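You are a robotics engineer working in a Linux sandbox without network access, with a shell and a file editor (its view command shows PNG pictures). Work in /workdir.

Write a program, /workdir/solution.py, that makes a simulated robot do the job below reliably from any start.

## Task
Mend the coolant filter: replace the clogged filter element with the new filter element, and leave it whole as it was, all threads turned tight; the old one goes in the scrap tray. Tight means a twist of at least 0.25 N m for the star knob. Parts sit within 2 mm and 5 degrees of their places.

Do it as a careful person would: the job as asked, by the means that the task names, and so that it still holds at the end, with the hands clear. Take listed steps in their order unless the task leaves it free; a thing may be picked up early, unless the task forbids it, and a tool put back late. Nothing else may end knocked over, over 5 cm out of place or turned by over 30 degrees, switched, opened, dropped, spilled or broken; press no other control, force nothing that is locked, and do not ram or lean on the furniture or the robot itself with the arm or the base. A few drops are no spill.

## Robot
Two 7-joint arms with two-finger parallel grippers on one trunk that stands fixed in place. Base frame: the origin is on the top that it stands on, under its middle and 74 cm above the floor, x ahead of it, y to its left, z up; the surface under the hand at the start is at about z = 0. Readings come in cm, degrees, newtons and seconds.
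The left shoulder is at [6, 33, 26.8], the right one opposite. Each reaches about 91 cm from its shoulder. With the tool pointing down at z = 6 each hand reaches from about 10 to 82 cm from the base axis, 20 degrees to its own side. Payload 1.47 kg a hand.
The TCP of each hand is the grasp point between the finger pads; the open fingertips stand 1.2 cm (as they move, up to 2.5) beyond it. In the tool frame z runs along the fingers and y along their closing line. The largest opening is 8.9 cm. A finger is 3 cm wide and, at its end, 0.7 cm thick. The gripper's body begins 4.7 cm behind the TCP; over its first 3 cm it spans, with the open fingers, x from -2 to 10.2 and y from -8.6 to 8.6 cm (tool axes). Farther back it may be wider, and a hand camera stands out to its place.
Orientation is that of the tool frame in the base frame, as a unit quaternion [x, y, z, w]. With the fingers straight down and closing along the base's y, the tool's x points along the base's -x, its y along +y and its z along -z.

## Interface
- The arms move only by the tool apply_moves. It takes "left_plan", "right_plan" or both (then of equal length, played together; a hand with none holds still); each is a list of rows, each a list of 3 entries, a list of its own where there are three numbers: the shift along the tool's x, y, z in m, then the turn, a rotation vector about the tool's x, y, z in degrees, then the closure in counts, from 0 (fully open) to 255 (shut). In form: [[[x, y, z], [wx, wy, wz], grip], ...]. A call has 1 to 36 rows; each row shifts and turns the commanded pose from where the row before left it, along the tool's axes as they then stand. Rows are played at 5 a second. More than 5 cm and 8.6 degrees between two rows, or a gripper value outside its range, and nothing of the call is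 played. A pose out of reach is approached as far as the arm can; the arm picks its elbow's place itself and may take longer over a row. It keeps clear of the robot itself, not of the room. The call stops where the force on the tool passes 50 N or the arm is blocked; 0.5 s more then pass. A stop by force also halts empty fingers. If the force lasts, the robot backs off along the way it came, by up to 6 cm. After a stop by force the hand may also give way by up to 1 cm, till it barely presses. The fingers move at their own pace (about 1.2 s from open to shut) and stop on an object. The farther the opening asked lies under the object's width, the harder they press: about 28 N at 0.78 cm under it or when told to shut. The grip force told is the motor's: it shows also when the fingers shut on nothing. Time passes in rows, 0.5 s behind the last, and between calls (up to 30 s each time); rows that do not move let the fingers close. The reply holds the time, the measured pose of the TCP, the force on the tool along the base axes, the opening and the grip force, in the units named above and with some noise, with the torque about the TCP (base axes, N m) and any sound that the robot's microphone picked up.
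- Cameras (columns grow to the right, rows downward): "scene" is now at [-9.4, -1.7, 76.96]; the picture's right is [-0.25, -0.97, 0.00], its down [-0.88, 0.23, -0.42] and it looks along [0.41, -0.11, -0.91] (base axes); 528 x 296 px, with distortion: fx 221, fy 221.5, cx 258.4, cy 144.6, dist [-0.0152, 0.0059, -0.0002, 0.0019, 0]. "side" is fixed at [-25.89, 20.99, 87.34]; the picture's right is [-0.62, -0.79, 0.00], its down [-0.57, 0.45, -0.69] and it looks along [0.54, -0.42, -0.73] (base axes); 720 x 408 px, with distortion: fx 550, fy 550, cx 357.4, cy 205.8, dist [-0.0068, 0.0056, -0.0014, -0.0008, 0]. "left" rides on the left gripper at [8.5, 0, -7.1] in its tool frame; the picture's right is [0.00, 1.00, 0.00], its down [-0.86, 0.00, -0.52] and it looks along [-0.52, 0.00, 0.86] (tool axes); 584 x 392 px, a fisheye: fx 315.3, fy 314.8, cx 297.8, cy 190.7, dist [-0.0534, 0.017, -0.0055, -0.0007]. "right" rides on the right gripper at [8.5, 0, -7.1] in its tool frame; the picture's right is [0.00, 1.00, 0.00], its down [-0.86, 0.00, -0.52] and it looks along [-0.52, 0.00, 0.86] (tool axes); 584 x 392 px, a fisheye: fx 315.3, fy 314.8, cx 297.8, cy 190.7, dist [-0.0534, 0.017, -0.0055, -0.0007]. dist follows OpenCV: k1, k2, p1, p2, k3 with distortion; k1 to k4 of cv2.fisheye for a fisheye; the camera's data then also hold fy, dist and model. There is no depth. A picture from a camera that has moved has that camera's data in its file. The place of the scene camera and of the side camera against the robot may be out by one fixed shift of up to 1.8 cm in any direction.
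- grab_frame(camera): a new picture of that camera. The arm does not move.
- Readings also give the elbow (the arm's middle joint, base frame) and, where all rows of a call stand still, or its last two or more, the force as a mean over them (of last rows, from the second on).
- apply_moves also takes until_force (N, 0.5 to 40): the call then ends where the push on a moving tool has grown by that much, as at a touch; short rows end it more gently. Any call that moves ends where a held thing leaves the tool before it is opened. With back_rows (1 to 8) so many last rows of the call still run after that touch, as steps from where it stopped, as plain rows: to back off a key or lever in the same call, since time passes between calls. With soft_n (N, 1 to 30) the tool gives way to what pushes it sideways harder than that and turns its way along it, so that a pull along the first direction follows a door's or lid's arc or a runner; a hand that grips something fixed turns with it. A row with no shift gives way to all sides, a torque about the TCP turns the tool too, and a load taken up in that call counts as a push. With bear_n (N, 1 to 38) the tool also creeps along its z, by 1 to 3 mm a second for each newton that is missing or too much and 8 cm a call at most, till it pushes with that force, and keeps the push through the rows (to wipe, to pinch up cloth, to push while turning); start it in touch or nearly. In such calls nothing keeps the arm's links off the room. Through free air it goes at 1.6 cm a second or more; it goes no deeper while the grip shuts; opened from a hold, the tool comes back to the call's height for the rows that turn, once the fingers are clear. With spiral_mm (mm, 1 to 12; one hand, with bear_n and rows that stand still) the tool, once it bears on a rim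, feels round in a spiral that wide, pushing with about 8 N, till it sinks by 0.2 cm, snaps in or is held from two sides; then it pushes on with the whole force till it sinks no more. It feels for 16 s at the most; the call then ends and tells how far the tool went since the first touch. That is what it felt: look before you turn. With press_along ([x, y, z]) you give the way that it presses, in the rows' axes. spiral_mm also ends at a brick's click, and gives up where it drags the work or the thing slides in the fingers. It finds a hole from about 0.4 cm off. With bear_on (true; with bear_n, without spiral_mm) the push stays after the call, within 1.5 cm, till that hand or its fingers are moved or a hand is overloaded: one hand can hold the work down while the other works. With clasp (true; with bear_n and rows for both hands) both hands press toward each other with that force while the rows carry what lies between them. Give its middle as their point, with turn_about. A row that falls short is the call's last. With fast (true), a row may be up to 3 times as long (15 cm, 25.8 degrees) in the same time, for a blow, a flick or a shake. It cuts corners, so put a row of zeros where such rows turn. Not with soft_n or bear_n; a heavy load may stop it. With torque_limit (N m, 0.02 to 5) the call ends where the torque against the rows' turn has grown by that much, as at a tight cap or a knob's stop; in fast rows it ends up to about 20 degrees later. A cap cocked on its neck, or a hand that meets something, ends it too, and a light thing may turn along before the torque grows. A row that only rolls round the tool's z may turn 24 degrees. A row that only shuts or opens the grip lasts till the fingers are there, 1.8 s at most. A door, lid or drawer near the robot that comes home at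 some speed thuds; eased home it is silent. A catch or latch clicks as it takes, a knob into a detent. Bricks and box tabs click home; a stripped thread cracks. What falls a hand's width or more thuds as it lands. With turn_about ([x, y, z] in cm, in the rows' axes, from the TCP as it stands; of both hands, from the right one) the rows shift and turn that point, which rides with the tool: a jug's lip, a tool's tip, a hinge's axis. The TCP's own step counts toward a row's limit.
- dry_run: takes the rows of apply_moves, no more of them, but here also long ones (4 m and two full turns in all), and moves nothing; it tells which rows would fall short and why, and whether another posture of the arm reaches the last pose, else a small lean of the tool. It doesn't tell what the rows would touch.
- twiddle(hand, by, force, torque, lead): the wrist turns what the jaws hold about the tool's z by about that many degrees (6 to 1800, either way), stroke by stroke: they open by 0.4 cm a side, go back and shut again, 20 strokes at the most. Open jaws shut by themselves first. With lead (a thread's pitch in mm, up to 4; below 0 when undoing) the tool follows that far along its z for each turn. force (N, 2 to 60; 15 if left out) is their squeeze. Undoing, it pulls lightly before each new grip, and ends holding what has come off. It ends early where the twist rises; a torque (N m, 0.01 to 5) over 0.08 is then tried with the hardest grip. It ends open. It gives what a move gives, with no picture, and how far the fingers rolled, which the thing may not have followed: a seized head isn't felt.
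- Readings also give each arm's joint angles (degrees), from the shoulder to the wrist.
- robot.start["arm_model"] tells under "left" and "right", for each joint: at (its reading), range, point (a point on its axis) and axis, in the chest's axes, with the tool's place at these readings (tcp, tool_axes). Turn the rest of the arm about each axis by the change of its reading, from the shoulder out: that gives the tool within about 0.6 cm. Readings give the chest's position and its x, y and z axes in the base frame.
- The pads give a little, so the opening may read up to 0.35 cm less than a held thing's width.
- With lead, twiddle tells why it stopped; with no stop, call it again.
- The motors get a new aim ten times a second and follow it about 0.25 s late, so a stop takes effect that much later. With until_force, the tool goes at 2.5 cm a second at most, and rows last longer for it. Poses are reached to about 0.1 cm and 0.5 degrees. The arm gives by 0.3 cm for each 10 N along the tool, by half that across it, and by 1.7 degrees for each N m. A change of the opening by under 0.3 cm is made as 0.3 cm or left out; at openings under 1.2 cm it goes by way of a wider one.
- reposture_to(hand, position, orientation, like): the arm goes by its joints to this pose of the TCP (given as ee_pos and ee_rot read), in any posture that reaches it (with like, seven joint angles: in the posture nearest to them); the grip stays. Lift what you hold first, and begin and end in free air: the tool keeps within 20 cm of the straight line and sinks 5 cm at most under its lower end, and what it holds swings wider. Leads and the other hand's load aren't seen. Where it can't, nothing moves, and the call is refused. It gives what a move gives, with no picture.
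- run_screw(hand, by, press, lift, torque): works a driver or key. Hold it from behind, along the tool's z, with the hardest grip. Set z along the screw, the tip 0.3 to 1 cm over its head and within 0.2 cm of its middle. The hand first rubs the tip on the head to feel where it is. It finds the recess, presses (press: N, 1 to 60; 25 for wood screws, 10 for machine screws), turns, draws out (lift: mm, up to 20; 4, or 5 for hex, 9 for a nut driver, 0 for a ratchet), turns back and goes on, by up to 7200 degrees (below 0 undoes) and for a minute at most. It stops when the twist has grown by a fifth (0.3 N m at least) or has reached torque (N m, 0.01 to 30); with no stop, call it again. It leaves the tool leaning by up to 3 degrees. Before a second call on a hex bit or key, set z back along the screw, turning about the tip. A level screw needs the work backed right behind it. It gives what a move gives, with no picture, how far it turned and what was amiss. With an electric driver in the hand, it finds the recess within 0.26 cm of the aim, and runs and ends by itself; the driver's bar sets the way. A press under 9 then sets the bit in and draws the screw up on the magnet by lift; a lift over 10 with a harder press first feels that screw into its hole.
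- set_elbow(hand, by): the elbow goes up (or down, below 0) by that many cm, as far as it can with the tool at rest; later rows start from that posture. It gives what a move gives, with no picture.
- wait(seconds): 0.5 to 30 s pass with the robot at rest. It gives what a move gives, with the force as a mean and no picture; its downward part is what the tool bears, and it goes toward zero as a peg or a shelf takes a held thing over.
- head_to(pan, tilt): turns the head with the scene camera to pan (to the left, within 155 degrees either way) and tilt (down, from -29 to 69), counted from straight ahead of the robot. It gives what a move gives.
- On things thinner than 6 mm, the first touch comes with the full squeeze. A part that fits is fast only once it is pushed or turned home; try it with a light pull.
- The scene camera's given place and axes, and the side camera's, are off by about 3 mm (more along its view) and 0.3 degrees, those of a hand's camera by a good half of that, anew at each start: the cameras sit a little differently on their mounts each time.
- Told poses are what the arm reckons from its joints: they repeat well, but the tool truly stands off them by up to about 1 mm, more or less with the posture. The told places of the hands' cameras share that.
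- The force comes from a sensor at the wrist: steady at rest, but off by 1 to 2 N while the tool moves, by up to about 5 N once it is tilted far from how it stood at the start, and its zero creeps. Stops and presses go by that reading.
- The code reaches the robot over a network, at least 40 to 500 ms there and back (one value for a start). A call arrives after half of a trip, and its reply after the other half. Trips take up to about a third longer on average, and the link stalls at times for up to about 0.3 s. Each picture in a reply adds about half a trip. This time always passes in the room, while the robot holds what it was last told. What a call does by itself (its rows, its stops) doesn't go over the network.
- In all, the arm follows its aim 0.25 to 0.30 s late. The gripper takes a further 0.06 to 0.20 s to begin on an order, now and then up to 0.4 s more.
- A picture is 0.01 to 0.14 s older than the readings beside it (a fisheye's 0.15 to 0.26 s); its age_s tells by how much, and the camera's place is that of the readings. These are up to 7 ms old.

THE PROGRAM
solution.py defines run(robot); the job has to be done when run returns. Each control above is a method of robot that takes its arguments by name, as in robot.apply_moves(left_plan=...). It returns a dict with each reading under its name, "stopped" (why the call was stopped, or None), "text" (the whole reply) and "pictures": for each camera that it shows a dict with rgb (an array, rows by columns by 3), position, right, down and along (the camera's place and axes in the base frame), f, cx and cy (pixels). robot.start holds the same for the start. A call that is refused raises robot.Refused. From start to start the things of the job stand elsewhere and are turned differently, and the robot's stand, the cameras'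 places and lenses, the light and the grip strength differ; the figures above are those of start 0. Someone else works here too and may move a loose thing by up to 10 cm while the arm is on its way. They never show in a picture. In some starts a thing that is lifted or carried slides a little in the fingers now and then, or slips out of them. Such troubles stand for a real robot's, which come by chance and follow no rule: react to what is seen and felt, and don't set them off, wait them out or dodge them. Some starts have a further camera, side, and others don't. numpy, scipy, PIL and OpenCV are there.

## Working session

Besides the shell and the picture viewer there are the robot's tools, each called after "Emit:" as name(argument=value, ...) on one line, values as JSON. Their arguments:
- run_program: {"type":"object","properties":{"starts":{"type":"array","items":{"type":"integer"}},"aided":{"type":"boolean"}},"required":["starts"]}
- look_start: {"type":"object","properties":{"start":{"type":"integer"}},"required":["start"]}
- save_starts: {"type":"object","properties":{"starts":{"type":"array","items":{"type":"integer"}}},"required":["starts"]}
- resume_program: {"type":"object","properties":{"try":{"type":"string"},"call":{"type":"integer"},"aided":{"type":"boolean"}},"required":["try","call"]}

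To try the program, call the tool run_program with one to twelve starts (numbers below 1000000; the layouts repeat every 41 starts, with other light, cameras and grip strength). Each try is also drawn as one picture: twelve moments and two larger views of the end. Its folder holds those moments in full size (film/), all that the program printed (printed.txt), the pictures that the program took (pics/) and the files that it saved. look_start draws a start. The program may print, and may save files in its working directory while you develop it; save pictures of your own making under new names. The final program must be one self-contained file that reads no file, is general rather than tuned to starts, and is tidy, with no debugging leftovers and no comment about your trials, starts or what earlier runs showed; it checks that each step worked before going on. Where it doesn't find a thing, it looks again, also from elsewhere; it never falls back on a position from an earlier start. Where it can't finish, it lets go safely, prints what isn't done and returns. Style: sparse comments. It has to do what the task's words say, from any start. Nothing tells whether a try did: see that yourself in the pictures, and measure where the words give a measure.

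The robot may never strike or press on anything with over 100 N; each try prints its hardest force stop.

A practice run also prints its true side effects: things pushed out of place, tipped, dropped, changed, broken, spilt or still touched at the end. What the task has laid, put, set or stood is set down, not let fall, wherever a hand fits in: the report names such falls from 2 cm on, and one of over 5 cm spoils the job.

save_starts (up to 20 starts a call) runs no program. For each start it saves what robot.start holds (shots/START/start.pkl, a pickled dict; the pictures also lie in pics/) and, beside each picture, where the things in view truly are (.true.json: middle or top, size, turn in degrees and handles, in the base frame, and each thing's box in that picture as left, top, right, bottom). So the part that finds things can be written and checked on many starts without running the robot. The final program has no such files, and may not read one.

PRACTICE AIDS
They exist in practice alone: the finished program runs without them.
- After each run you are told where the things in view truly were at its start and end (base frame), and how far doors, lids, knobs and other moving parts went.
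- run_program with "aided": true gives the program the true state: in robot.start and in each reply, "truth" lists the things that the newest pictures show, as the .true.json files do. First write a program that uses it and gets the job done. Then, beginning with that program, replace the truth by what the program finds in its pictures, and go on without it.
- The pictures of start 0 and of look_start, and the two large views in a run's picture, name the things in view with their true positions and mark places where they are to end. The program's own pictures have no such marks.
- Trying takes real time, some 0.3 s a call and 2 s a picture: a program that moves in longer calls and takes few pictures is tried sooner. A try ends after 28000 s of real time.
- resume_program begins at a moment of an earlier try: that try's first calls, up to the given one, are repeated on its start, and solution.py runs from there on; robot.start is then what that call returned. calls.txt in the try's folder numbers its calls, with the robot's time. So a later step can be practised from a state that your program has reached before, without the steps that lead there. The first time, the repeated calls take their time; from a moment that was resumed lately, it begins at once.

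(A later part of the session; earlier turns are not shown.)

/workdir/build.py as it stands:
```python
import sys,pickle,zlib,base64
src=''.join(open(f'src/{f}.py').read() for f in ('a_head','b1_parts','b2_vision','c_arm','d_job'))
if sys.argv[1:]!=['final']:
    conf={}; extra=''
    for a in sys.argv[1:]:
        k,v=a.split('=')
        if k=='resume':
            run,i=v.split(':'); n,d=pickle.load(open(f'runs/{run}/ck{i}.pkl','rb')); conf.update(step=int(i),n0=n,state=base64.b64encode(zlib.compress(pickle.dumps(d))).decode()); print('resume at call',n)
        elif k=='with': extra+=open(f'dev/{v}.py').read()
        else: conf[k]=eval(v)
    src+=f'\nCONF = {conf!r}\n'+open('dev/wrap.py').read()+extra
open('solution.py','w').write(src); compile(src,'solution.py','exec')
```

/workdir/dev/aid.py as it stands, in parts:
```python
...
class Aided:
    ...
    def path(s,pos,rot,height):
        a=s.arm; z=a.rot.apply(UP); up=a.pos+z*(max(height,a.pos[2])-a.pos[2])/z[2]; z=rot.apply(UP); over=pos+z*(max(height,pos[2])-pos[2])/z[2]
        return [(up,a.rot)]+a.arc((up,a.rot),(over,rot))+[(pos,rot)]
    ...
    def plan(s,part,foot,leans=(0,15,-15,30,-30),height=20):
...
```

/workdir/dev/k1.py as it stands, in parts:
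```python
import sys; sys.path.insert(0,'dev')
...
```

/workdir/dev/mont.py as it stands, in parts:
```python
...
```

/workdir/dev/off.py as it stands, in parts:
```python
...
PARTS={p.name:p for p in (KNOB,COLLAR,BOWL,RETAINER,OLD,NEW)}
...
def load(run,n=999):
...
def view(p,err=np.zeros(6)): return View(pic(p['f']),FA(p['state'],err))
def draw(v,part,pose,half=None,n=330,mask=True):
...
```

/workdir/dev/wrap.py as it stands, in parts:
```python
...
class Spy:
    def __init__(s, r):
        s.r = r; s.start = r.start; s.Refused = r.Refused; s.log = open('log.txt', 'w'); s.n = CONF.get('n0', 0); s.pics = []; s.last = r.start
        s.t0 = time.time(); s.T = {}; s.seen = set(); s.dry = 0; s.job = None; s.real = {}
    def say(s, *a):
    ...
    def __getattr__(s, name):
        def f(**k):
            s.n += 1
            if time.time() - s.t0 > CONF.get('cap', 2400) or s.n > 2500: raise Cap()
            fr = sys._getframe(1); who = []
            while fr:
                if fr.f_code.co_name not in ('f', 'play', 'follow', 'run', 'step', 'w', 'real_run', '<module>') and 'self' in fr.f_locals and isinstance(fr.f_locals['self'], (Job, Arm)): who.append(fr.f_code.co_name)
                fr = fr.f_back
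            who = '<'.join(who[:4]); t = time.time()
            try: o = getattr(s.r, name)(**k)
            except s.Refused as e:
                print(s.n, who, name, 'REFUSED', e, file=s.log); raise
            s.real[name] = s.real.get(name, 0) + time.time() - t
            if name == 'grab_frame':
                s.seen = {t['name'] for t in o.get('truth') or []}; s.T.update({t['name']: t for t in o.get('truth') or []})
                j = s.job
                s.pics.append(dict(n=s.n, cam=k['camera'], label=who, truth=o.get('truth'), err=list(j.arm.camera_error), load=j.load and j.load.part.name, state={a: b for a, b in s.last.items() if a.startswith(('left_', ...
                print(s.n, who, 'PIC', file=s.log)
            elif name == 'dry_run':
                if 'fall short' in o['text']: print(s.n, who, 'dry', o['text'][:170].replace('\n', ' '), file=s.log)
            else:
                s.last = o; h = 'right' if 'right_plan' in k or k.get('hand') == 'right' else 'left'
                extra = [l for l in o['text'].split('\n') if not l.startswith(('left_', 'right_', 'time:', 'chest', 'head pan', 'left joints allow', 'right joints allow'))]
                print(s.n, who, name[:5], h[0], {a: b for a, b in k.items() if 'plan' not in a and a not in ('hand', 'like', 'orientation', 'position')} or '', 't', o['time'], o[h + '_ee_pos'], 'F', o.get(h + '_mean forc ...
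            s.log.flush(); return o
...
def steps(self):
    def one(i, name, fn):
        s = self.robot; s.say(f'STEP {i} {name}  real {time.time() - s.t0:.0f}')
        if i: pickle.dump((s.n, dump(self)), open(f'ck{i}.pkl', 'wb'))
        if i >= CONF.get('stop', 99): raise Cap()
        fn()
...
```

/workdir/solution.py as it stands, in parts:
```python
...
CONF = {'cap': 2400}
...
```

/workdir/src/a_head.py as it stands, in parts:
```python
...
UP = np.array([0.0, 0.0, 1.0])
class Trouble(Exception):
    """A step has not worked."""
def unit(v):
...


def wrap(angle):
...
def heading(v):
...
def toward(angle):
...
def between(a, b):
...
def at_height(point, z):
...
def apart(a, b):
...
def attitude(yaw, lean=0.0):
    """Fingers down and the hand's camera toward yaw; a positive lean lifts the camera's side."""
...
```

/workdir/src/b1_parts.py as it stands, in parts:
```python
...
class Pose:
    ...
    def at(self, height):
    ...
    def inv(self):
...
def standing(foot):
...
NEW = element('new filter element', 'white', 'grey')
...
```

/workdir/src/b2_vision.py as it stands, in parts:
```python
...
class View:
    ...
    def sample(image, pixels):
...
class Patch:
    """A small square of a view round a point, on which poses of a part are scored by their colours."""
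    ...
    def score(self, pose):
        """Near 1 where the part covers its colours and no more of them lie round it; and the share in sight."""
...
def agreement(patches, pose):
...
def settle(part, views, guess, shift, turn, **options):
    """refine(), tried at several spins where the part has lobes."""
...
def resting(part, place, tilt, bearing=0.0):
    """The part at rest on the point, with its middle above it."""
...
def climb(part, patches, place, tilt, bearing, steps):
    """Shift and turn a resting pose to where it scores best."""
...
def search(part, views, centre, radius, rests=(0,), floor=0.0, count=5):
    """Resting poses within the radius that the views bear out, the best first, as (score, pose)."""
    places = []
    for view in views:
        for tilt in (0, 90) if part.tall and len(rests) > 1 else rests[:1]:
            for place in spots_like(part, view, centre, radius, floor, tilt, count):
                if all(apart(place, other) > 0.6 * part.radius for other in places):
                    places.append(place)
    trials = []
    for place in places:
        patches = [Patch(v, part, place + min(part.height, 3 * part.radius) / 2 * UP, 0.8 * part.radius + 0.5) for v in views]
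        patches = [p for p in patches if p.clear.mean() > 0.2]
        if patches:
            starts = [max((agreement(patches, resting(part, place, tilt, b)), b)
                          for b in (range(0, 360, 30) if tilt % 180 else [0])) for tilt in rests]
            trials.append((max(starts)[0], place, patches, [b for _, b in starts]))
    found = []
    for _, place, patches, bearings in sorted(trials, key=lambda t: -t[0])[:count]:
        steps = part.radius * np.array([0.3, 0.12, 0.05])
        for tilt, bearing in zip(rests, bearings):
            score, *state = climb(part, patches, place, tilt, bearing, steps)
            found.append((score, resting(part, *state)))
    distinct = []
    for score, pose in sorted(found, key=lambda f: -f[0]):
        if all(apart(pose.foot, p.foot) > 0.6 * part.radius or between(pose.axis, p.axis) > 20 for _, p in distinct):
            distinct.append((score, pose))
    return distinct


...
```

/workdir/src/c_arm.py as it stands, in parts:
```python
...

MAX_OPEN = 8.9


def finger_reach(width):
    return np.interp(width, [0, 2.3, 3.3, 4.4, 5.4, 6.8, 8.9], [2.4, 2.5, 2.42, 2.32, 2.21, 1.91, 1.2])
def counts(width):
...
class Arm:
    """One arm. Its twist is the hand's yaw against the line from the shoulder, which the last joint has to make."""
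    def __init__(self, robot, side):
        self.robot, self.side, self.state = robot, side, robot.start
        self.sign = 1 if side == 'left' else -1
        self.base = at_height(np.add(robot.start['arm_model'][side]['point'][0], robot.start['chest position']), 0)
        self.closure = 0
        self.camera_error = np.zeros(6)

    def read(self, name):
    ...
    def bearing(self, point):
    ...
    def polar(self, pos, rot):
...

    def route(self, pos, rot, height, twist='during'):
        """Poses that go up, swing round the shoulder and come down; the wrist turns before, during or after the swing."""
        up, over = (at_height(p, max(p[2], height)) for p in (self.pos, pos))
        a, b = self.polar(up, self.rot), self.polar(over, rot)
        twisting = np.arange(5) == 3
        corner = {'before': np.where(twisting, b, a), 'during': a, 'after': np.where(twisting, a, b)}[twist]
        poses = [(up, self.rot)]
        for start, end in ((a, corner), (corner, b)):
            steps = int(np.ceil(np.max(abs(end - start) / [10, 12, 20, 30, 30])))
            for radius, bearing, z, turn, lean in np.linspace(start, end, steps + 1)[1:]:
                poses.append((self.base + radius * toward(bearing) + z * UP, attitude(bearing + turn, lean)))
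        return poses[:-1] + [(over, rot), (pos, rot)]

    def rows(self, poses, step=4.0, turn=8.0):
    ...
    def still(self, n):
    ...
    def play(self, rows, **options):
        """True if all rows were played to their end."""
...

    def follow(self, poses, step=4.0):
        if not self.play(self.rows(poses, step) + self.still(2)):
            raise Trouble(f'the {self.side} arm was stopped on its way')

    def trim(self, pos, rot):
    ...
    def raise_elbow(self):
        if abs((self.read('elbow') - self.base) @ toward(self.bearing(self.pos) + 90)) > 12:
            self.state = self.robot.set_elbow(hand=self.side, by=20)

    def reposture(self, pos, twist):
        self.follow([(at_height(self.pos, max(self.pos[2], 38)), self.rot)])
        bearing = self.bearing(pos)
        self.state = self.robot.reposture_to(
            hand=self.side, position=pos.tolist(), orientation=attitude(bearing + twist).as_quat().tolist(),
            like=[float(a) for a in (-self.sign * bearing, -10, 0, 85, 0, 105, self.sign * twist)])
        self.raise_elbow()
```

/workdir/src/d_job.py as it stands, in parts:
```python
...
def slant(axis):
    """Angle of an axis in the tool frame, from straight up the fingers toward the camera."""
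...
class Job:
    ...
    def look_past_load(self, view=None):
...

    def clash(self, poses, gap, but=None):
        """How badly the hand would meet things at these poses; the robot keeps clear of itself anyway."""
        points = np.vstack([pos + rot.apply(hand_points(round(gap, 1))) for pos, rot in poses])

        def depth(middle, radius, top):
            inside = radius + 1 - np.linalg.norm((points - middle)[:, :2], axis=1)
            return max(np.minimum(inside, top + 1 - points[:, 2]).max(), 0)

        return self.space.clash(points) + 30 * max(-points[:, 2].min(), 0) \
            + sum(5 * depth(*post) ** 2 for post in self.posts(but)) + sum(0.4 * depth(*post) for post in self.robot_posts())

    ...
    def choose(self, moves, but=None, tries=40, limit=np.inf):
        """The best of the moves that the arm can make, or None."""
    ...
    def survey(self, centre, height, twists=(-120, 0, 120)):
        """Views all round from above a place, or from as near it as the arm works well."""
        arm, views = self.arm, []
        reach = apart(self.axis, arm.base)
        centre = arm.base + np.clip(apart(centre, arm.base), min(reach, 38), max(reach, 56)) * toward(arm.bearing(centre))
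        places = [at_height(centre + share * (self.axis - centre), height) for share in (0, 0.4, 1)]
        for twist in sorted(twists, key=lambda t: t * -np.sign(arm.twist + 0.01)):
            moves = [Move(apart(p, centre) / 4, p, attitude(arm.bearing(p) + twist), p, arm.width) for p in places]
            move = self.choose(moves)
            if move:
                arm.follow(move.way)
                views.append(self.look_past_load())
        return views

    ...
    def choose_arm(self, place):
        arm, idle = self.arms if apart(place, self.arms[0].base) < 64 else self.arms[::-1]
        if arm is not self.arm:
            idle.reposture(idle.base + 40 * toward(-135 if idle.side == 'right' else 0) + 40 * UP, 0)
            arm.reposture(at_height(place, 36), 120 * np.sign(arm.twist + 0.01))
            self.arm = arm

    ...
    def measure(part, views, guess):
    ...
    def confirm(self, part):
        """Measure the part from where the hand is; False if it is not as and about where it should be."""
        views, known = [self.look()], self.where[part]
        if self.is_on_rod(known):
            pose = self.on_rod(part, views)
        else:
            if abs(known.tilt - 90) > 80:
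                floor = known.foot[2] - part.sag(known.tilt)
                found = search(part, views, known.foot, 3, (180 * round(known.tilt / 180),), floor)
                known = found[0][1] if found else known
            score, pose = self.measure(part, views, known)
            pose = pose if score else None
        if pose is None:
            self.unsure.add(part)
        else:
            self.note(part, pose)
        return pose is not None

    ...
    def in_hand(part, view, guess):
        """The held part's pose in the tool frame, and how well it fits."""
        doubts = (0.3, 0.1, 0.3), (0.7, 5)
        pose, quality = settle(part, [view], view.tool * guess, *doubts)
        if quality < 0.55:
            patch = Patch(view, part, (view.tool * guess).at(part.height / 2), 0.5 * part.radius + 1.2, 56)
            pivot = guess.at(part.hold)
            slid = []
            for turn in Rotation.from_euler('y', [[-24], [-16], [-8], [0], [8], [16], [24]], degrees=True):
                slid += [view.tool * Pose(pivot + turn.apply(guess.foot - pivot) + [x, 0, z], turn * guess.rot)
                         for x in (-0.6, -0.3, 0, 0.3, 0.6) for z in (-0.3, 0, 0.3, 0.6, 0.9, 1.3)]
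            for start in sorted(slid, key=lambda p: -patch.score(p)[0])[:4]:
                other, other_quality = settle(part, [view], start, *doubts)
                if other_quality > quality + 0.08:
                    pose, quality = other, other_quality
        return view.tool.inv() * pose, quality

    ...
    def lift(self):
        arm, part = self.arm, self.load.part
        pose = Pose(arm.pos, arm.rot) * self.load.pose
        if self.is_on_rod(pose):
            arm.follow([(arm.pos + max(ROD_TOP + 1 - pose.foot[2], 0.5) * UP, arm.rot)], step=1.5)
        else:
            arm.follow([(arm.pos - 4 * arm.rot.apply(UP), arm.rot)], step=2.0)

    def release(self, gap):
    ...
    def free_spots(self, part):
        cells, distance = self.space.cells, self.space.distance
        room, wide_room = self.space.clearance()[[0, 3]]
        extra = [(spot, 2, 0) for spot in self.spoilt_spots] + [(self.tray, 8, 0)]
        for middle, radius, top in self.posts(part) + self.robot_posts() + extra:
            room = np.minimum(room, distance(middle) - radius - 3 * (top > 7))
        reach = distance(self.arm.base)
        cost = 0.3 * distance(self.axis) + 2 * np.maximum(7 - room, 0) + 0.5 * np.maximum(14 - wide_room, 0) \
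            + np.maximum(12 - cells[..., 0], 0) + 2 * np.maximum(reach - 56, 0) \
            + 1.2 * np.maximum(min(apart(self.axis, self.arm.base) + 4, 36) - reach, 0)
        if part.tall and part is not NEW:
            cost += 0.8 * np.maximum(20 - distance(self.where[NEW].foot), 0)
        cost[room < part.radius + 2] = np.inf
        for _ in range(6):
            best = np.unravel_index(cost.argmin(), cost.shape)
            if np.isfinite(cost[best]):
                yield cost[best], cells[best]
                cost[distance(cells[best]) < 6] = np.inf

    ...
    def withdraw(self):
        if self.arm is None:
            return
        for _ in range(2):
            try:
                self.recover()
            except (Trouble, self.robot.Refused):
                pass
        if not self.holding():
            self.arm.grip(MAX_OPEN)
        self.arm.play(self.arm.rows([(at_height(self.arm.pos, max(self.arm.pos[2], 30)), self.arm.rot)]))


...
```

```bash
cd /workdir && grep -A14 'STEP 6' runs/016_start31/notes.txt | cut -c1-150; grep -v '^#' runs/016_start31/log.txt | awk '$1>=228 && $1<=300' | grep -v PIC | cut -c1-215 | head -40
```

```text
[216 t407] STEP 6 fit the new filter element  real 802
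[240 t417]   confirm new filter element False [16.33 30.01  3.2 ] err [-0.17 -0.09  0.  ] tilt 0/0
[258 t450]   inspect new filter element [16.32 30.15  3.2 ] -> [16.43 30.13  3.21] err [-0.07  0.03  0.01] tilt 0/0
[258 t450] seek new filter element [16.43 30.13  3.21] err [-0.07  0.03  0.01] tilt 0/0
[281 t462]   confirm new filter element True [16.47 30.12  3.22] err [-0.03  0.02  0.02] tilt 0/0
[288 t474]   took new filter element w 4.31 [16.48 30.17  3.22] err [-0.02 -0.03  0.02] tilt 0/0 seen-taken [ 0.1  -0.02 -0.22] 0.8
[293 t485]   load new filter element w 4.31 [11.84 65.01 10.21] err [0.04 0.01 0.01] tilt 0/0  
[298 t492]   confirm new filter element True [11.97 65.03  3.21] err [-0.03  0.03  0.01] tilt 0/0
[301 t496]   confirm new filter element True [11.93 65.01  3.22] err [-0.07  0.01  0.02] tilt 0/0
[308 t508]   took new filter element w 4.31 [11.92 65.01  3.22] err [0.02 0.01 0.02] tilt 0/0 seen-taken [ 0.18 -0.06 -0.22] 0.2
[313 t515]   load new filter element w 4.31 [29.48 49.61 18.88] err [-0.02 -0.09 -0.02] tilt 0/0  
[320 t529]   confirm new filter element True [29.43 49.49  7.3 ] err [-0.07 -0.01  0.  ] tilt 0/0
[322 t534] STEP 7 fit the element retainer  real 1078
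[326 t540]   confirm element retainer True [24.98 71.05  1.01] err [-0.12 -0.05  0.01] tilt 0/0
[333 t551]   took element retainer w 2.16 [25.01 71.04  1.01] err [ 0.01 -0.06  0.01] tilt 0/0 seen-taken [-0.28 -0.08  0.18] 1.0
228 can_follow<choose<grasp<take dry left hand would fall short: row 4, 5, 6 (row 4: the arm would meet the robot's body; short by 2.6 cm and 13.0 degrees; no clear posture reaches the last pose from here)
229 can_follow<choose<grasp<take dry left hand would fall short: row 3, 4, 5 (row 3: the arm would meet the robot's body; short by 2.2 cm and 1.0 degrees; no clear posture reaches the last pose from here; it
230 can_follow<choose<grasp<take dry left hand would fall short: row 5, 6, 7 (row 5: the arm would meet the robot's body; short by 3.1 cm and 24.0 degrees; no clear posture reaches the last pose from here)
231 can_follow<choose<grasp<take dry left hand would fall short: row 5, 6, 7 (row 5: the arm would meet the robot's body; short by 3.1 cm and 23.0 degrees; no clear posture reaches the last pose from here)
232 can_follow<choose<grasp<take dry left hand would fall short: row 3, 4, 5 (row 3: the arm would meet the robot's body; short by 2.1 cm and 7.0 degrees; no clear posture reaches the last pose from here)
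233 can_follow<choose<grasp<take dry left hand would fall short: row 3, 4, 5 (row 3: the arm would meet the robot's body; short by 2.4 cm and 3.0 degrees; no clear posture reaches the last pose from here; it
234 can_follow<choose<grasp<take dry left hand would fall short: row 3, 4, 5 (row 3: the arm would meet the robot's body; short by 1.5 cm and 3.0 degrees; no clear posture reaches the last pose from here)
235 can_follow<choose<grasp<take dry left hand would fall short: row 6, 7, 8 (row 6: the arm would meet the robot's body; short by 1.8 cm and 16.0 degrees; no clear posture reaches the last pose from here)
236 can_follow<choose<grasp<take dry left hand would fall short: row 5 (row 5: the arm would meet the robot's body; short by 4.8 cm and 0.0 degrees; no clear posture reaches the last pose from here)
237 can_follow<choose<grasp<take dry left hand would fall short: row 8 (row 8: the arm would meet the robot's body; short by 4.8 cm and 0.0 degrees; no clear posture reaches the last pose from here)
239 grasp<take<one apply l  t 416.8 [17.9, 29.53, 11.48] F [0.21, 0.09, 0.02] Tz -0.01 w 6.84 0.1 J [26, -60, -11, 177, -8, 78, 8] 
241 grip<seek<grasp<take apply l  t 418.8 [17.9, 29.52, 11.48] F [-0.34, 0.17, 0.68] Tz -0.02 w 8.89 0.0 J [26, -60, -11, 177, -8, 78, 8] 
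243 survey<seek<grasp<take apply l  t 424.0 [33.57, 24.95, 29.99] F [0.08, -0.26, -0.03] Tz -0.01 w 8.89 0.1 J [-8, -41, 18, 138, 12, 81, 107] 
246 survey<seek<grasp<take apply l  t 429.1 [33.49, 25.09, 29.94] F [0.02, -0.18, 0.04] Tz -0.01 w 8.89 0.2 J [22, -38, -5, 138, -3, 80, 3] 
249 survey<seek<grasp<take apply l  t 434.4 [33.49, 25.09, 30.02] F [-0.08, -0.24, -0.14] Tz -0.01 w 8.89 0.1 J [54, -44, -27, 138, -18, 84, -100] 
251 raise_elbow<choose<inspect<seek set_e l {'by': 20} t 439.3 [33.49, 25.08, 29.99] F [0.1, -0.1, 0.0] Tz -0.01 w 8.89 0.0 J [32, -40, -12, 138, -8, 80, -112] left hand out of reach, approached as far as the arm ca
253 inspect<seek<grasp<take apply l  t 442.1 [16.33, 23.17, 20.01] F [-0.66, 0.02, -0.18] Tz -0.01 w 8.89 0.1 J [28, -80, 11, 170, 11, 90, -60] 
256 inspect<seek<grasp<take apply l  t 448.2 [19.83, 36.21, 19.97] F [-0.03, 0.06, 0.0] Tz -0.01 w 8.89 0.0 J [-38, -82, 17, 169, 17, 93, 24] 
258 raise_elbow<choose<inspect<seek set_e l {'by': 20} t 450.1 [19.83, 36.2, 19.96] F [0.1, -0.2, 0.1] Tz -0.01 w 8.89 0.1 J [-23, -79, 6, 170, 7, 90, 38] left hand out of reach, approached as far as the arm can: ro
259 can_follow<choose<grasp<take dry left hand would fall short: row 2, 3, 4, 5 (row 2: the arm would meet the robot's body; short by 0.7 cm and 7.0 degrees; no clear posture reaches the last pose from here;
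260 can_follow<choose<grasp<take dry left hand would fall short: row 3, 4, 5 (row 3: the arm would meet the robot's body; short by 2.3 cm and 10.0 degrees; no clear posture reaches the last pose from here)
261 can_follow<choose<grasp<take dry left hand would fall short: row 3, 4, 5, 6 (row 3: the arm would meet the robot's body; short by 0.9 cm and 14.0 degrees; no clear posture reaches the last pose from here
262 can_follow<choose<grasp<take dry left hand would fall short: row 3, 4, 5 (row 3: the arm would meet the robot's body; short by 2.1 cm and 18.0 degrees; no clear posture reaches the last pose from here; i
263 can_follow<choose<grasp<take dry left hand would fall short: row 2, 3, 4, 5 (row 2: the arm would meet the robot's body; short by 1.2 cm and 14.0 degrees; no clear posture reaches the last pose from here
264 can_follow<choose<grasp<take dry left hand would fall short: row 5, 6, 7, 8, 9, 10, 11, 12 (row 5: the arm would meet the robot's body; short by 0.0 cm and 12.0 degrees; no clear posture reaches the last
265 can_follow<choose<grasp<take dry left hand would fall short: row 1, 2, 3, 4, 5, 6, 7, 8 (row 1: the arm would meet the robot's body; short by 0.0 cm and 5.0 degrees; no clear posture reaches the last pos
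266 can_follow<choose<grasp<take dry left hand would fall short: row 3, 4, 5 (row 3: the arm would meet the robot's body; short by 1.4 cm and 9.0 degrees; no clear posture reaches the last pose from here)
267 can_follow<choose<grasp<take dry left hand would fall short: row 2, 3, 4, 5 (row 2: the arm would meet the robot's body; short by 1.0 cm and 14.0 degrees; no clear posture reaches the last pose from here
268 can_follow<choose<grasp<take dry left hand would fall short: row 2, 3, 4, 5 (row 2: the arm would meet the robot's body; short by 2.1 cm and 4.0 degrees; no clear posture reaches the last pose from here)
269 can_follow<choose<grasp<take dry left hand would fall short: row 3, 4, 5, 6 (row 3: the arm would meet the robot's body; short by 1.0 cm and 19.0 degrees; no clear posture reaches the last pose from here
270 can_follow<choose<grasp<take dry left hand would fall short: row 3, 4, 5, 6, 7 (row 3: the arm would meet the robot's body; short by 0.2 cm and 5.0 degrees; no clear posture reaches the last pose from he
271 can_follow<choose<grasp<take dry left hand would fall short: row 1, 2, 3, 4, 5 (row 1: the arm would meet the robot's body; short by 1.1 cm and 2.0 degrees; no clear posture reaches the last pose from he
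272 can_follow<choose<grasp<take dry left hand would fall short: row 4, 5, 6, 7, 8 (row 4: the arm would meet the robot's body; short by 0.9 cm and 24.0 degrees; no clear posture reaches the last pose from h
273 can_follow<choose<grasp<take dry left hand would fall short: row 1, 2, 3, 4, 5 (row 1: the arm would meet the robot's body; short by 1.5 cm and 9.0 degrees; no clear posture reaches the last pose from he
274 can_follow<choose<grasp<take dry left hand would fall short: row 1, 2, 3, 4, 5 (row 1: the arm would meet the robot's body; short by 0.6 cm and 0.0 degrees; no clear posture reaches the last pose from he
275 can_follow<choose<grasp<take dry left hand would fall short: row 3, 4, 5, 6, 7 (row 3: the arm would meet the robot's body; short by 0.2 cm and 3.0 degrees; no clear posture reaches the last pose from he
276 can_follow<choose<grasp<take dry left hand would fall short: row 4, 5, 6, 7, 8 (row 4: the arm would meet the robot's body; short by 0.8 cm and 19.0 degrees; no clear posture reaches the last pose from h
277 can_follow<choose<grasp<take dry left hand would fall short: row 1, 2, 3, 4, 5 (row 1: the arm would meet the robot's body; short by 1.3 cm and 5.0 degrees; no clear posture reaches the last pose from he
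279 grip<grasp<take<one apply l  t 458.1 [19.83, 36.21, 19.97] F [0.09, -0.17, 0.02] Tz -0.02 w 6.8 0.0 J [-23, -79, 7, 170, 7, 90, 38] 
280 grasp<take<one apply l  t 462.1 [18.0, 29.71, 11.53] F [0.07, 0.04, 0.06] Tz -0.01 w 6.8 0.0 J [10, -59, 6, 177, 5, 78, -4] 
```

```bash
cd /workdir && for s in 0 3 13 15 17 26 32; do echo == $s; sed -n '/STEP 6/,/STEP 7/p' runs/016_start$s/notes.txt | grep -v 'STEP\|confirm' | cut -c1-140 | head -8; done; grep -c ' dry ' runs/016_*/log.txt | cut -c15- | tr '\n' ' '; grep -h ' dry ' runs/016_*/log.txt | grep -o 'the arm [a-z ]*\|a joint[a-z ]*\|joint [0-9a-z ]*' | sort | uniq -c | sort -rn | head
```

```text
== 0
[194 t326]   took new filter element w 4.37 [ 12.55 -24.14   3.21] err [0.05 0.06 0.01] tilt 0/0 seen-taken [ 0.16  0.03 -0.35] 0.8
[198 t335]   load new filter element w 4.37 [ 9.97 -8.94 10.23] err [ 0.07 -0.14 -0.07] tilt 0/0  
[213 t359]   took new filter element w 4.37 [10.02 -9.07  3.21] err [ 0.02 -0.07  0.01] tilt 0/0 seen-taken [ 0.11 -0.02 -0.27] 1.0
[217 t364]   load new filter element w 4.37 [14.16 -0.66 18.75] err [ 0.06 -0.06  0.05] tilt 0/0  
== 3
[174 t279]   took new filter element w 4.25 [  6.66 -18.31   3.21] err [ 0.06 -0.01  0.01] tilt 0/0 seen-taken [ 0.16  0.02 -0.18] 0.1
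[178 t283]   load new filter element w 4.25 [19.52 -0.71 18.84] err [ 0.02 -0.01  0.04] tilt 0/0  
== 13
[175 t300]   took new filter element w 4.28 [  1.25 -12.7    3.21] err [-0.05  0.    0.01] tilt 0/0 seen-taken [ 0.16 -0.02 -0.21] 0.1
Trying again: the left arm was stopped on its way
[193 t333]   inspect new filter element [  0.86 -11.85   3.2 ] -> [  0.89 -11.84   3.22] err [-0.01  0.06  0.02] tilt 0/0
[193 t333] seek new filter element [  0.89 -11.84   3.22] err [-0.01  0.06  0.02] tilt 0/0
[204 t351]   took new filter element w 4.2 [  0.85 -11.84   3.23] err [-0.05  0.06  0.03] tilt 0/0 seen-taken [ 0.1   0.03 -0.14] 0.6
[208 t357]   load new filter element w 4.2 [19.41 -0.32 18.85] err [0.01 0.08 0.05] tilt 0/0  
== 15
[208 t305]   took new filter element w 4.32 [  4.59 -18.43   3.21] err [-0.01  0.07  0.01] tilt 0/0 seen-taken [ 0.12 -0.04 -0.17] -0.2
[213 t314]   load new filter element w 4.32 [15.04 -0.97 10.15] err [0.14 0.03 0.45] tilt 0/0  
[232 t336]   took new filter element w 4.29 [14.88 -1.1   3.22] err [-0.02  0.1   0.02] tilt 0/0 seen-taken [ 0.22  0.04 -0.3 ] 0.1
[236 t341]   load new filter element w 4.23 [23.94 -4.37 17.67] err [ 0.04  0.23 -0.03] tilt 26/26 SLID 
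[239 t345]   load new filter element w 4.23 [15.11 -1.16 10.1 ] err [ 0.21  0.14 -0.1 ] tilt 0/2 SLID 
[255 t371]   took new filter element w 4.21 [14.7  -0.57  3.22] err [-0.   -0.07  0.02] tilt 0/0 seen-taken [ 0.02  0.04 -0.17] 0.9
[259 t375]   load new filter element w 4.21 [24.57 -5.58 18.7 ] err [ 0.07 -0.08 -0.  ] tilt 0/0  
== 17
[206 t365]   took new filter element w 4.33 [  1.19 -20.68   3.21] err [-0.01  0.02  0.01] tilt 0/0 seen-taken [ 0.07 -0.01 -0.22] 1.1
[210 t371]   load new filter element w 4.29 [19.47 -0.44 18.68] err [ 0.17 -0.04  0.58] tilt 0/3  
== 26
[175 t295]   took new filter element w 4.36 [ 3.06 -9.69  3.21] err [-0.04 -0.09  0.01] tilt 0/0 seen-taken [ 0.06  0.01 -0.18] 0.7
[179 t301]   load new filter element w 4.36 [19.48 -0.61 18.75] err [-0.02 -0.11  0.05] tilt 0/0  
== 32
[193 t340]   took new filter element w 4.36 [  9.69 -21.77   3.21] err [ 0.09 -0.07  0.01] tilt 0/0 seen-taken [ 0.15  0.03 -0.2 ] -0.2
[197 t347]   load new filter element w 4.36 [32.95 -0.9  10.12] err [0.05 0.   0.02] tilt 0/0  
[212 t372]   took new filter element w 4.36 [32.99 -1.05  3.22] err [0.09 0.05 0.02] tilt 0/0 seen-taken [ 0.21  0.   -0.25] 0.2
[216 t377]   load new filter element w 4.36 [24.59 -5.46 18.79] err [ 0.09  0.04 -0.01] tilt 0/1  
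0/log.txt:21 1/log.txt:5 13/log.txt:3 15/log.txt:25 17/log.txt:1 18/log.txt:0 25/log.txt:0 26/log.txt:0 3/log.txt:13 31/log.txt:40 32/log.txt:19 8/log.txt:0      77 the arm would meet the other arm
     41 the arm would meet the robot
     27 the arm reaches the last pose
      5 the arm is stretched
      3 the arm reaches the last po
      3 the arm reaches the last p
      3 the arm reaches the las
      2 joint 1 at its end 
      1 the arm reaches the
      1 joint 5 at its end 
```

```bash
cd /workdir && sed -n 308,319p src/d_job.py; cat > dev/k2.py <<'E'
import sys; sys.path.insert(0,'dev')
exec(open('dev/off.py').read())
ims=[]
for run,a,b in (('016_start17',206,210),('016_start15',208,213)):
    P={p['n']:p for p in load('runs/'+run)}
    prev=None
    for n in (a,b):
        p=P[n]; v=view(p,np.array(p['err'])); t=p['T'][NEW.name]
        tt=v.tool.inv()*standing(np.array(t['centre'])-3.2*UP)
        if prev is None:
            rot=Rotation.from_euler('y',180-slant(tt.axis),degrees=True); prev=Pose(tt.at(3.2)-rot.apply(3.2*UP),rot)
        s,q=Job.in_hand(NEW,v,prev); prev=s
        print(run,n,'truth',tt.at(3.2),t['tilt'],'seen',s.at(3.2),round(slant(s.axis),1),round(q,2))
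        ims.append(draw(v,NEW,v.tool*s,4.5,n=300))
cv2.imwrite('my_k.png',np.hstack(ims))
E
python3 dev/k2.py
```

```text
        """Look at a place closely from up to three sides; the part's pose if it is there."""
        views, yaws = [], []
        for _ in range(3):
            moves = []
            for twist in TWISTS[::2]:
                yaw = self.arm.bearing(place) + twist
                if all(abs(wrap(yaw - other)) > 75 for other in yaws):
                    for away in (-5, 1, 7, 13):
                        pos = at_height(place + away * toward(yaw), 20)
                        cost = abs(away - 0.7 * part.height) / 4 + abs(twist - self.arm.twist) / 200 - abs(twist) / 150
                        moves.append(Move(cost, pos, attitude(yaw), pos, self.arm.width))
            move = self.choose(moves, tries=6, limit=3.5)
016_start17 206 truth [0.03 0.01 3.29] 0 seen [ 0.09 -0.01  3.06] 1.5 0.79
016_start17 210 truth [-0.09  0.14  3.86] 3 seen [0.16 0.11 3.15] 2.5 0.64
016_start15 208 truth [-1.02 -0.07  2.72] 0 seen [-0.91 -0.04  2.53] 30.1 0.85
016_start15 213 truth [-1.27  0.15  3.08] 0 seen [-1.05  0.07  2.82] 30.5 0.79
```

View /workdir/my_k.png

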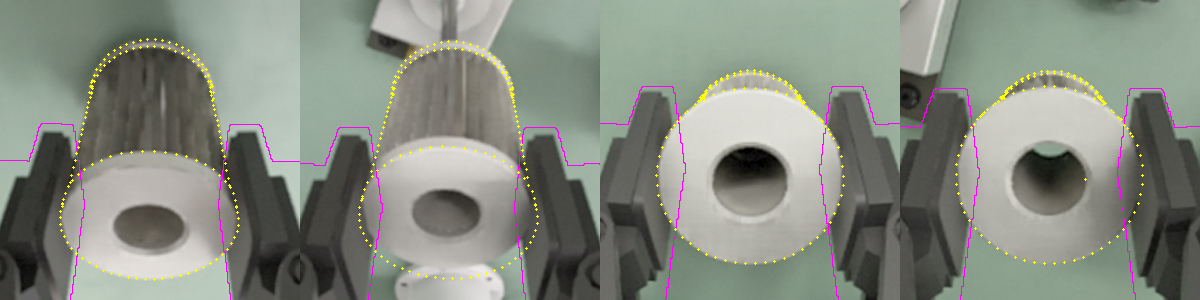

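```bash
cd /workdir && python3 - <<'E'
p='src/d_job.py'; s=open(p).read()
a=s.index("        doubts = (0.3, 0.1, 0.3), (0.7, 5)\n"); b=s.index("        return view.tool.inv() * pose, quality")
s=s[:a]+"""        doubts = (0.3, 0.1, 0.3), (0.7, 5)
        pose, quality = settle(part, [view], view.tool * guess, *doubts)
        patch = Patch(view, part, (view.tool * guess).at(part.height / 2), 0.5 * part.radius + 1.2, 56)
        pivot = guess.at(part.hold)
        slid = [view.tool * Pose(pivot + turn.apply(guess.foot - pivot) + [x, 0, z], turn * guess.rot)
                for turn in Rotation.from_euler('y', np.arange(-24, 25, 8)[:, None], degrees=True)
                for x in (-0.6, -0.3, 0, 0.3, 0.6) for z in (-0.3, 0, 0.3, 0.6, 0.9, 1.3)]
        starts = sorted(slid, key=lambda p: -patch.score(p)[0])[:4]
        starts += [view.tool * Pose(guess.foot + z * UP, guess.rot) for z in (0.4, 0.8)]
        other, other_quality = max((settle(part, [view], start, *doubts) for start in starts), key=lambda f: f[1])
        if other_quality > quality + 0.08:
            pose, quality = other, other_quality
"""+s[b:]
open(p,'w').write(s)
E
cat > dev/k3.py <<'E'
import sys; sys.path.insert(0,'dev')
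exec(open('dev/off.py').read())
N=0
for run in sys.argv[1:]:
    P=load('runs/'+run); ref=None
    for i,p in enumerate(P):
        if 'note_load' in p['label']: ref=p; prev=None
        elif 'check_load' in p['label'] and ref is not None:
            part=PARTS[p['load']]
            if part.name not in ref['T'] or part.name not in p['T']: continue
            h=part.height/2
            def tl(p):
                v=view(p,np.array(p['err'])); t=p['T'][part.name]; return v,v.tool.inv()*standing(np.array(t['centre'])-h*UP),t['tilt']
            if prev is None:
                v,t0,tilt0=tl(ref)
                if tilt0>3: ref=None; continue
                rot=Rotation.from_euler('y',180-slant(t0.axis),degrees=True); prev,q0=Job.in_hand(part,v,Pose(t0.at(h)*[1,0,1]-rot.apply(h*UP),rot))
            v,t1,tilt1=tl(p); s,q=Job.in_hand(part,v,prev); N+=1
            shift=(s.at(h)-prev.at(h))*[1,0,1]; sight=unit(s.at(h)-[8.5,0,-7.1]); turn=slant(s.axis)-slant(prev.axis)
            flag=np.linalg.norm(shift-0.7*(shift@sight)*sight)>0.22 or abs(turn)>4
            true=t1.at(h)-t0.at(h)
            if flag or np.linalg.norm(true[[0,2]])>0.22 or q<0.45 or q0<0.45: print(run,p['n'],part.name[-9:],'true',true,tilt1,'seen',shift,round(turn,1),f'q {q0:.2f} {q:.2f}','FLAG'*int(flag))
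print(N)
E
(python3 dev/k3.py 016_start{0,1,3,8,13,15} > /tmp/a.txt &  python3 dev/k3.py 016_start{17,18,25,26,31,32} > /tmp/b.txt; wait); cat /tmp/a.txt /tmp/b.txt
```

```text
016_start0 100 ng collar true [-0.06  0.03  0.03] 0 seen [ 0.4   0.   -0.17] 12.5 q 0.85 1.00 FLAG
016_start0 319 ng collar true [-0.02 -0.01  0.01] 0 seen [ 0.27  0.   -0.02] 15.8 q 0.91 0.98 FLAG
016_start1 100 ng collar true [-0.02  0.07 -0.03] 0 seen [ 0.41  0.   -0.23] 14.1 q 0.87 1.00 FLAG
016_start8 100 ng collar true [ 0.04 -0.   -0.04] 0 seen [ 0.11 -0.    0.04] 20.0 q 0.80 0.94 FLAG
016_start15 132 lter bowl true [0.   0.02 0.31] 1 seen [-0.03  0.    0.34] 0.9 q 0.87 0.83 
016_start15 213 r element true [-0.24  0.22  0.37] 0 seen [-0.14  0.    0.3 ] 0.4 q 0.85 0.78 
016_start15 236 r element true [-1.09  0.03  1.1 ] 26 seen [-1.26  0.    1.15] 25.1 q 0.71 0.76 FLAG
016_start15 239 r element true [-1.1   0.13  1.08] 2 seen [-1.19  0.    1.14] 25.4 q 0.71 0.88 FLAG
57
016_start17 97 ng collar true [ 0.03 -0.04 -0.03] 0 seen [ 0.42  0.   -0.2 ] 13.8 q 0.73 1.00 FLAG
016_start17 210 r element true [-0.12  0.13  0.57] 3 seen [-0.09  0.    0.55] 2.2 q 0.77 0.77 FLAG
016_start17 278 ng collar true [ 0.   -0.07 -0.04] 0 seen [-0.57  0.    0.57] 4.3 q 0.93 0.95 FLAG
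016_start25 110 ng collar true [ 0.02  0.03 -0.02] 0 seen [ 0.36  0.   -0.26] 14.0 q 0.87 0.97 FLAG
016_start25 253 ng collar true [-0.05  0.04 -0.04] 0 seen [ 0.34 -0.   -0.21] 12.4 q 0.86 0.97 FLAG
016_start26 100 ng collar true [ 0.01 -0.   -0.01] 0 seen [ 0.41 -0.   -0.21] 14.2 q 0.81 1.00 FLAG
016_start31 82 star knob true [ 0.02 -0.09  0.  ] 0 seen [-0.11 -0.    0.26] -7.5 q 0.72 0.63 FLAG
016_start32 99 ng collar true [ 0.02 -0.08  0.02] 0 seen [ 0.39  0.   -0.21] 14.5 q 0.81 1.00 FLAG
016_start32 240  retainer true [ 0.    0.01 -0.  ] 0 seen [ 0.41 -0.   -0.31] -4.8 q 0.72 0.75 FLAG
61
```

```bash
cd /workdir && python3 - <<'E'
p='src/d_job.py'; s=open(p).read()
def rep(a,b,n=1):
    global s
    assert s.count(a)==n,(a,s.count(a)); s=s.replace(a,b)
rep("""        pose, quality = settle(part, [view], view.tool * guess, *doubts)
        patch =""","""        pose, quality = settle(part, [view], view.tool * guess, *doubts)
        if quality > 0.55 and not part.tall:
            return view.tool.inv() * pose, quality
        patch =""")

# strain
rep("""        return self.space.clash(points) + 30 * max(-points[:, 2].min(), 0) \\
""","""        return self.space.clash(points) + 30 * max(-points[:, 2].min(), 0) + max(self.strain(*pose) for pose in poses) \\
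""")
rep("""    def clash(self, poses, gap, but=None):
        \"\"\"How badly the hand would meet things at these poses; the robot keeps clear of itself anyway.\"\"\"
""","""    def strain(self, pos, rot):
        \"\"\"How badly the arm would be stretched, or folded so that its elbow stands out toward a wall.\"\"\"
        wrist = self.arm.wrist(pos, rot)
        fold = max(np.clip(apart(self.axis, self.arm.base), 33, 42) - WRIST_OFFSET - np.hypot(*wrist[:2]), 0)
        sideways = max(-self.arm.sign * toward(heading(wrist))[1], 0)
        return 2 * max(np.linalg.norm(wrist) - REACH, 0) + fold * (0.15 + 0.6 * sideways)

    def clash(self, poses, gap, but=None):
        \"\"\"How badly the arm would meet things at these poses; the robot keeps clear of itself anyway.\"\"\"
""")
rep("idle.reposture(idle.base + 40 * toward(-135 if idle.side == 'right' else 0) + 40 * UP, 0)",
    "idle.reposture(idle.base + (54 * toward(-135) if idle.side == 'right' else 40 * toward(0)) + 40 * UP, 0)")
rep("""            move = self.choose(moves)
            if move:
                arm.follow(move.way)
                views.append(self.look_past_load())
""","""            move = self.choose(moves)
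            if move and arm.attempt(move.way):
                views.append(self.look_past_load())
""")
rep("np.clip(apart(centre, arm.base), min(reach, 38), max(reach, 56))","np.clip(apart(centre, arm.base), min(reach, 42), max(reach, 56))")
rep("""            move = self.choose(moves, tries=6, limit=3.5)
            if move is None:
                break
            self.arm.follow(move.way)
""","""            move = self.choose(moves, tries=6, limit=4.5)
            if move is None or not self.arm.attempt(move.way):
                break
""")
rep("for away in (-5, 1, 7, 13):","for away in (-10, -5, 1, 7, 13):")
rep("""            score, pose = self.measure(part, views, known)
            pose = pose if score else None
""","""            score, pose = self.measure(part, views, known)
            middle = pose.at(part.height / 2)
            sight = middle - views[0].eye
            pose = Pose(pose.foot + sight * (known.at(part.height / 2) - middle)[2] / sight[2], pose.rot) if score else None
""")
rep("""        self.arm.play(self.arm.rows([(at_height(self.arm.pos, max(self.arm.pos[2], 30)), self.arm.rot)]))
""","""        self.arm.attempt([self.arm.above(self.arm.pos, self.arm.rot, 30)])
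""")
rep("""            arm.follow([(arm.pos - 4 * arm.rot.apply(UP), arm.rot)], step=2.0)
""","""            arm.follow([arm.above(arm.pos - 4 * arm.rot.apply(UP), arm.rot, 0)], step=2.0)
""")
rep("""            + 1.2 * np.maximum(min(apart(self.axis, self.arm.base) + 4, 36) - reach, 0)""",
    """            + 1.2 * np.maximum(np.clip(apart(self.axis, self.arm.base), 33, 42) - reach, 0)""")
open(p,'w').write(s)

p='src/c_arm.py'; s=open(p).read()
rep("""MAX_OPEN = 8.9
""","""MAX_OPEN = 8.9
HAND_LENGTH, WRIST_OFFSET = 24.7, 7.6
REACH = 62.5    # from the shoulder to the wrist, with some bend left in the elbow
""")
rep("""        self.base = at_height(np.add(robot.start['arm_model'][side]['point'][0], robot.start['chest position']), 0)
""","""        self.shoulder = np.add(robot.start['arm_model'][side]['point'][0], robot.start['chest position'])
        self.base = at_height(self.shoulder, 0)
""")
rep("""    def route(self, pos, rot, height, twist='during'):
""","""    def wrist(self, pos, rot):
        \"\"\"About where the wrist is at this pose, counted from the shoulder.\"\"\"
        fingers = rot.apply(UP)
        flange = pos - HAND_LENGTH * fingers - self.shoulder
        return flange - WRIST_OFFSET * unit(flange - (flange @ fingers) * fingers)

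    def above(self, pos, rot, height):
        \"\"\"The pose raised to at least this height, and drawn in as far as the arm then needs.\"\"\"
        pos = at_height(pos, max(pos[2], height))
        wrist = self.wrist(pos, rot)
        excess = np.hypot(*wrist[:2]) - np.sqrt(max(REACH ** 2 - wrist[2] ** 2, 0))
        return pos - max(excess, 0) * toward(heading(wrist)), rot

    def route(self, pos, rot, height, twist='during'):
""")
rep("""        up, over = (at_height(p, max(p[2], height)) for p in (self.pos, pos))
        a, b = self.polar(up, self.rot), self.polar(over, rot)
""","""        up, over = self.above(self.pos, self.rot, height), self.above(pos, rot, height)
        a, b = self.polar(*up), self.polar(*over)
""")
rep("poses = [(up, self.rot)]","poses = [up]")
rep("poses.append((self.base + radius * toward(bearing) + z * UP, attitude(bearing + turn, lean)))","poses.append(self.above(self.base + radius * toward(bearing), attitude(bearing + turn, lean), z))")
rep("return poses[:-1] + [(over, rot), (pos, rot)]","return poses[:-1] + [over, (pos, rot)]")
rep("""    def follow(self, poses, step=4.0):
        if not self.play(self.rows(poses, step) + self.still(2)):
            raise Trouble(f'the {self.side} arm was stopped on its way')
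""","""    def attempt(self, poses, step=4.0):
        \"\"\"True if the last pose was reached. A leaning hand drags the elbow round, so it goes pose by pose.\"\"\"
        if len(poses) > 2 and any(between(rot.apply(UP), -UP) > 25 for _, rot in poses):
            for pose in poses[:-1]:
                if not self.play(self.rows([pose], step)):
                    return False
                self.raise_elbow()
            poses = poses[-1:]
        return self.play(self.rows(poses, step) + self.still(2))

    def follow(self, poses, step=4.0):
        if not self.attempt(poses, step):
            raise Trouble(f'the {self.side} arm was stopped on its way')
""")
rep("""        if abs((self.read('elbow') - self.base) @ toward(self.bearing(self.pos) + 90)) > 12:
""","""        if abs((self.read('elbow') - self.base) @ toward(heading(self.wrist(self.pos, self.rot)) + 90)) > 10:
""")
rep("""        self.follow([(at_height(self.pos, max(self.pos[2], 38)), self.rot)])
""","""        self.follow([self.above(self.pos, self.rot, 38)])
""")
open(p,'w').write(s)

p='src/b2_vision.py'; s=open(p).read()
a=s.index("            starts = [max((agreement(patches, resting"); b=s.index("    distinct = []")
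s=s[:a]+"""            starts = [sorted(((agreement(patches, resting(part, place, tilt, b)), b)
                              for b in (range(0, 360, 30) if tilt % 180 else [0])), reverse=True) for tilt in rests]
            trials.append((max(starts)[0][0], place, patches, starts))
    found = []
    steps = part.radius * np.array([0.3, 0.12, 0.05])
    for _, place, patches, starts in sorted(trials, key=lambda t: -t[0])[:count]:
        for tilt, bearings in zip(rests, starts):
            rough = [climb(part, patches, place, tilt, b, steps[:1]) for _, b in bearings[:12 if radius < 10 else 3]]
            for _, *state in sorted(rough, key=lambda r: -r[0])[:2]:
                score, *state = climb(part, patches, *state, steps[1:])
                found.append((score, resting(part, *state)))
"""+s[b:]
open(p,'w').write(s)
E
time python3 dev/k1.py
```

```text
0.73 [27.85 -5.19  1.84] 90 81 -> 1.10 [27.8  -5.19  1.87] 90 80
0.60 [27.85 -5.06  1.45] 49 80 -> 0.81 [27.81 -5.11  1.74] 49 79
0.54 [27.85 -4.84  1.25] 0 0 -> 0.00 [27.87 -4.77  1.25] 0 -129
0.47 [28.05 -4.75  1.25] 180 0 -> 0.00 [28.32 -4.67  1.25] 180 91

0.73 [27.85 -5.1   1.84] 90 80 -> 1.11 [27.8  -5.18  1.91] 90 81
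0.59 [27.85 -5.06  1.45] 49 86 -> 0.79 [27.79 -5.05  1.69] 47 82
0.53 [27.85 -4.84  1.25] 0 0 -> 0.00 [27.87 -4.77  1.25] 0 -160
0.46 [28.18 -4.84  1.25] 180 0 -> 0.00 [28.29 -4.77  1.25] 180 164

0.72 [27.85 -5.28  1.84] 90 77 -> 1.10 [27.8  -5.21  1.9 ] 90 81
0.59 [27.85 -5.06  1.45] 49 80 -> 0.81 [27.83 -5.08  1.76] 49 78
0.53 [27.85 -4.75  1.25] 0 0 -> 0.00 [27.87 -4.77  1.25] 0 -140
0.47 [28.18 -4.84  1.25] 180 0 -> 0.00 [28.36 -4.77  1.25] 180 -164

0.74 [27.81 -5.21  1.84] 90 79 -> 1.14 [27.8  -5.18  1.92] 90 80
0.53 [27.7  -5.1   1.45] 49 62 -> 0.71 [27.71 -5.05  1.83] 54 61
0.52 [28.03 -5.19  1.45] 49 100 -> 0.70 [28.05 -5.06  1.85] 51 100
0.49 [27.9  -4.75  1.25] 0 0 -> 0.00 [27.88 -4.77  1.25] 0 173
0.45 [27.9  -5.19  1.25] 180 0 -> 0.00 [28.07 -5.17  1.25] 180 -102

real	0m18.093s
user	0m18.024s
sys	0m0.260s
```

```bash
cd /workdir && cat > dev/inj.py <<'E'

import random
_play = Arm.play
def play(self, rows, **options):
    s = self.robot; j = s.job
    if not hasattr(s.start, 'x') and 'plan' not in vars(s):
        s.rng = random.Random(int(s.start['pictures']['scene']['rgb'].sum()) + CONF.get('seed', 0)); s.plan = set(s.rng.sample(CONF.get('among', list(range(1, 11))), CONF.get('drops', 3))); s.say('drops planned', s.plan)
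    who = [f.name for f in traceback.extract_stack()[-6:]]
    if j.load and self.width > 0.6 and s.cur in s.plan and len(rows) > 8 and not options and ('travel' in who or 'lower_onto' in who):
        s.plan.discard(s.cur); k = s.rng.randint(4, len(rows) - 2); wide = counts(min(self.width + 1.5, MAX_OPEN))
        _play(self, rows[:k - 2] + [[r[0], r[1], wide] for r in rows[k - 2:k]] + [[[0, 0, 0], [0, 0, 0], wide]] * 2)
        _play(self, self.still(1)); self.state = s.wait(seconds=2); s.say('DROP', j.load.part.name, 'at', self.pos)
        return False
    return _play(self, rows, **options)
Arm.play = play
E
python3 - <<'E'
p='/workdir/dev/wrap.py'; s=open(p).read()
s=s.replace("s = self.robot; s.say(f'STEP","s = self.robot; s.cur = i; s.say(f'STEP").replace("s.job = None;","s.job = None; s.cur = 0;").replace("s.n > 2500","s.n > 3500")
open(p,'w').write(s)
E
python3 build.py cap=3000 with=inj drops=4
```

```text
(no output)
```

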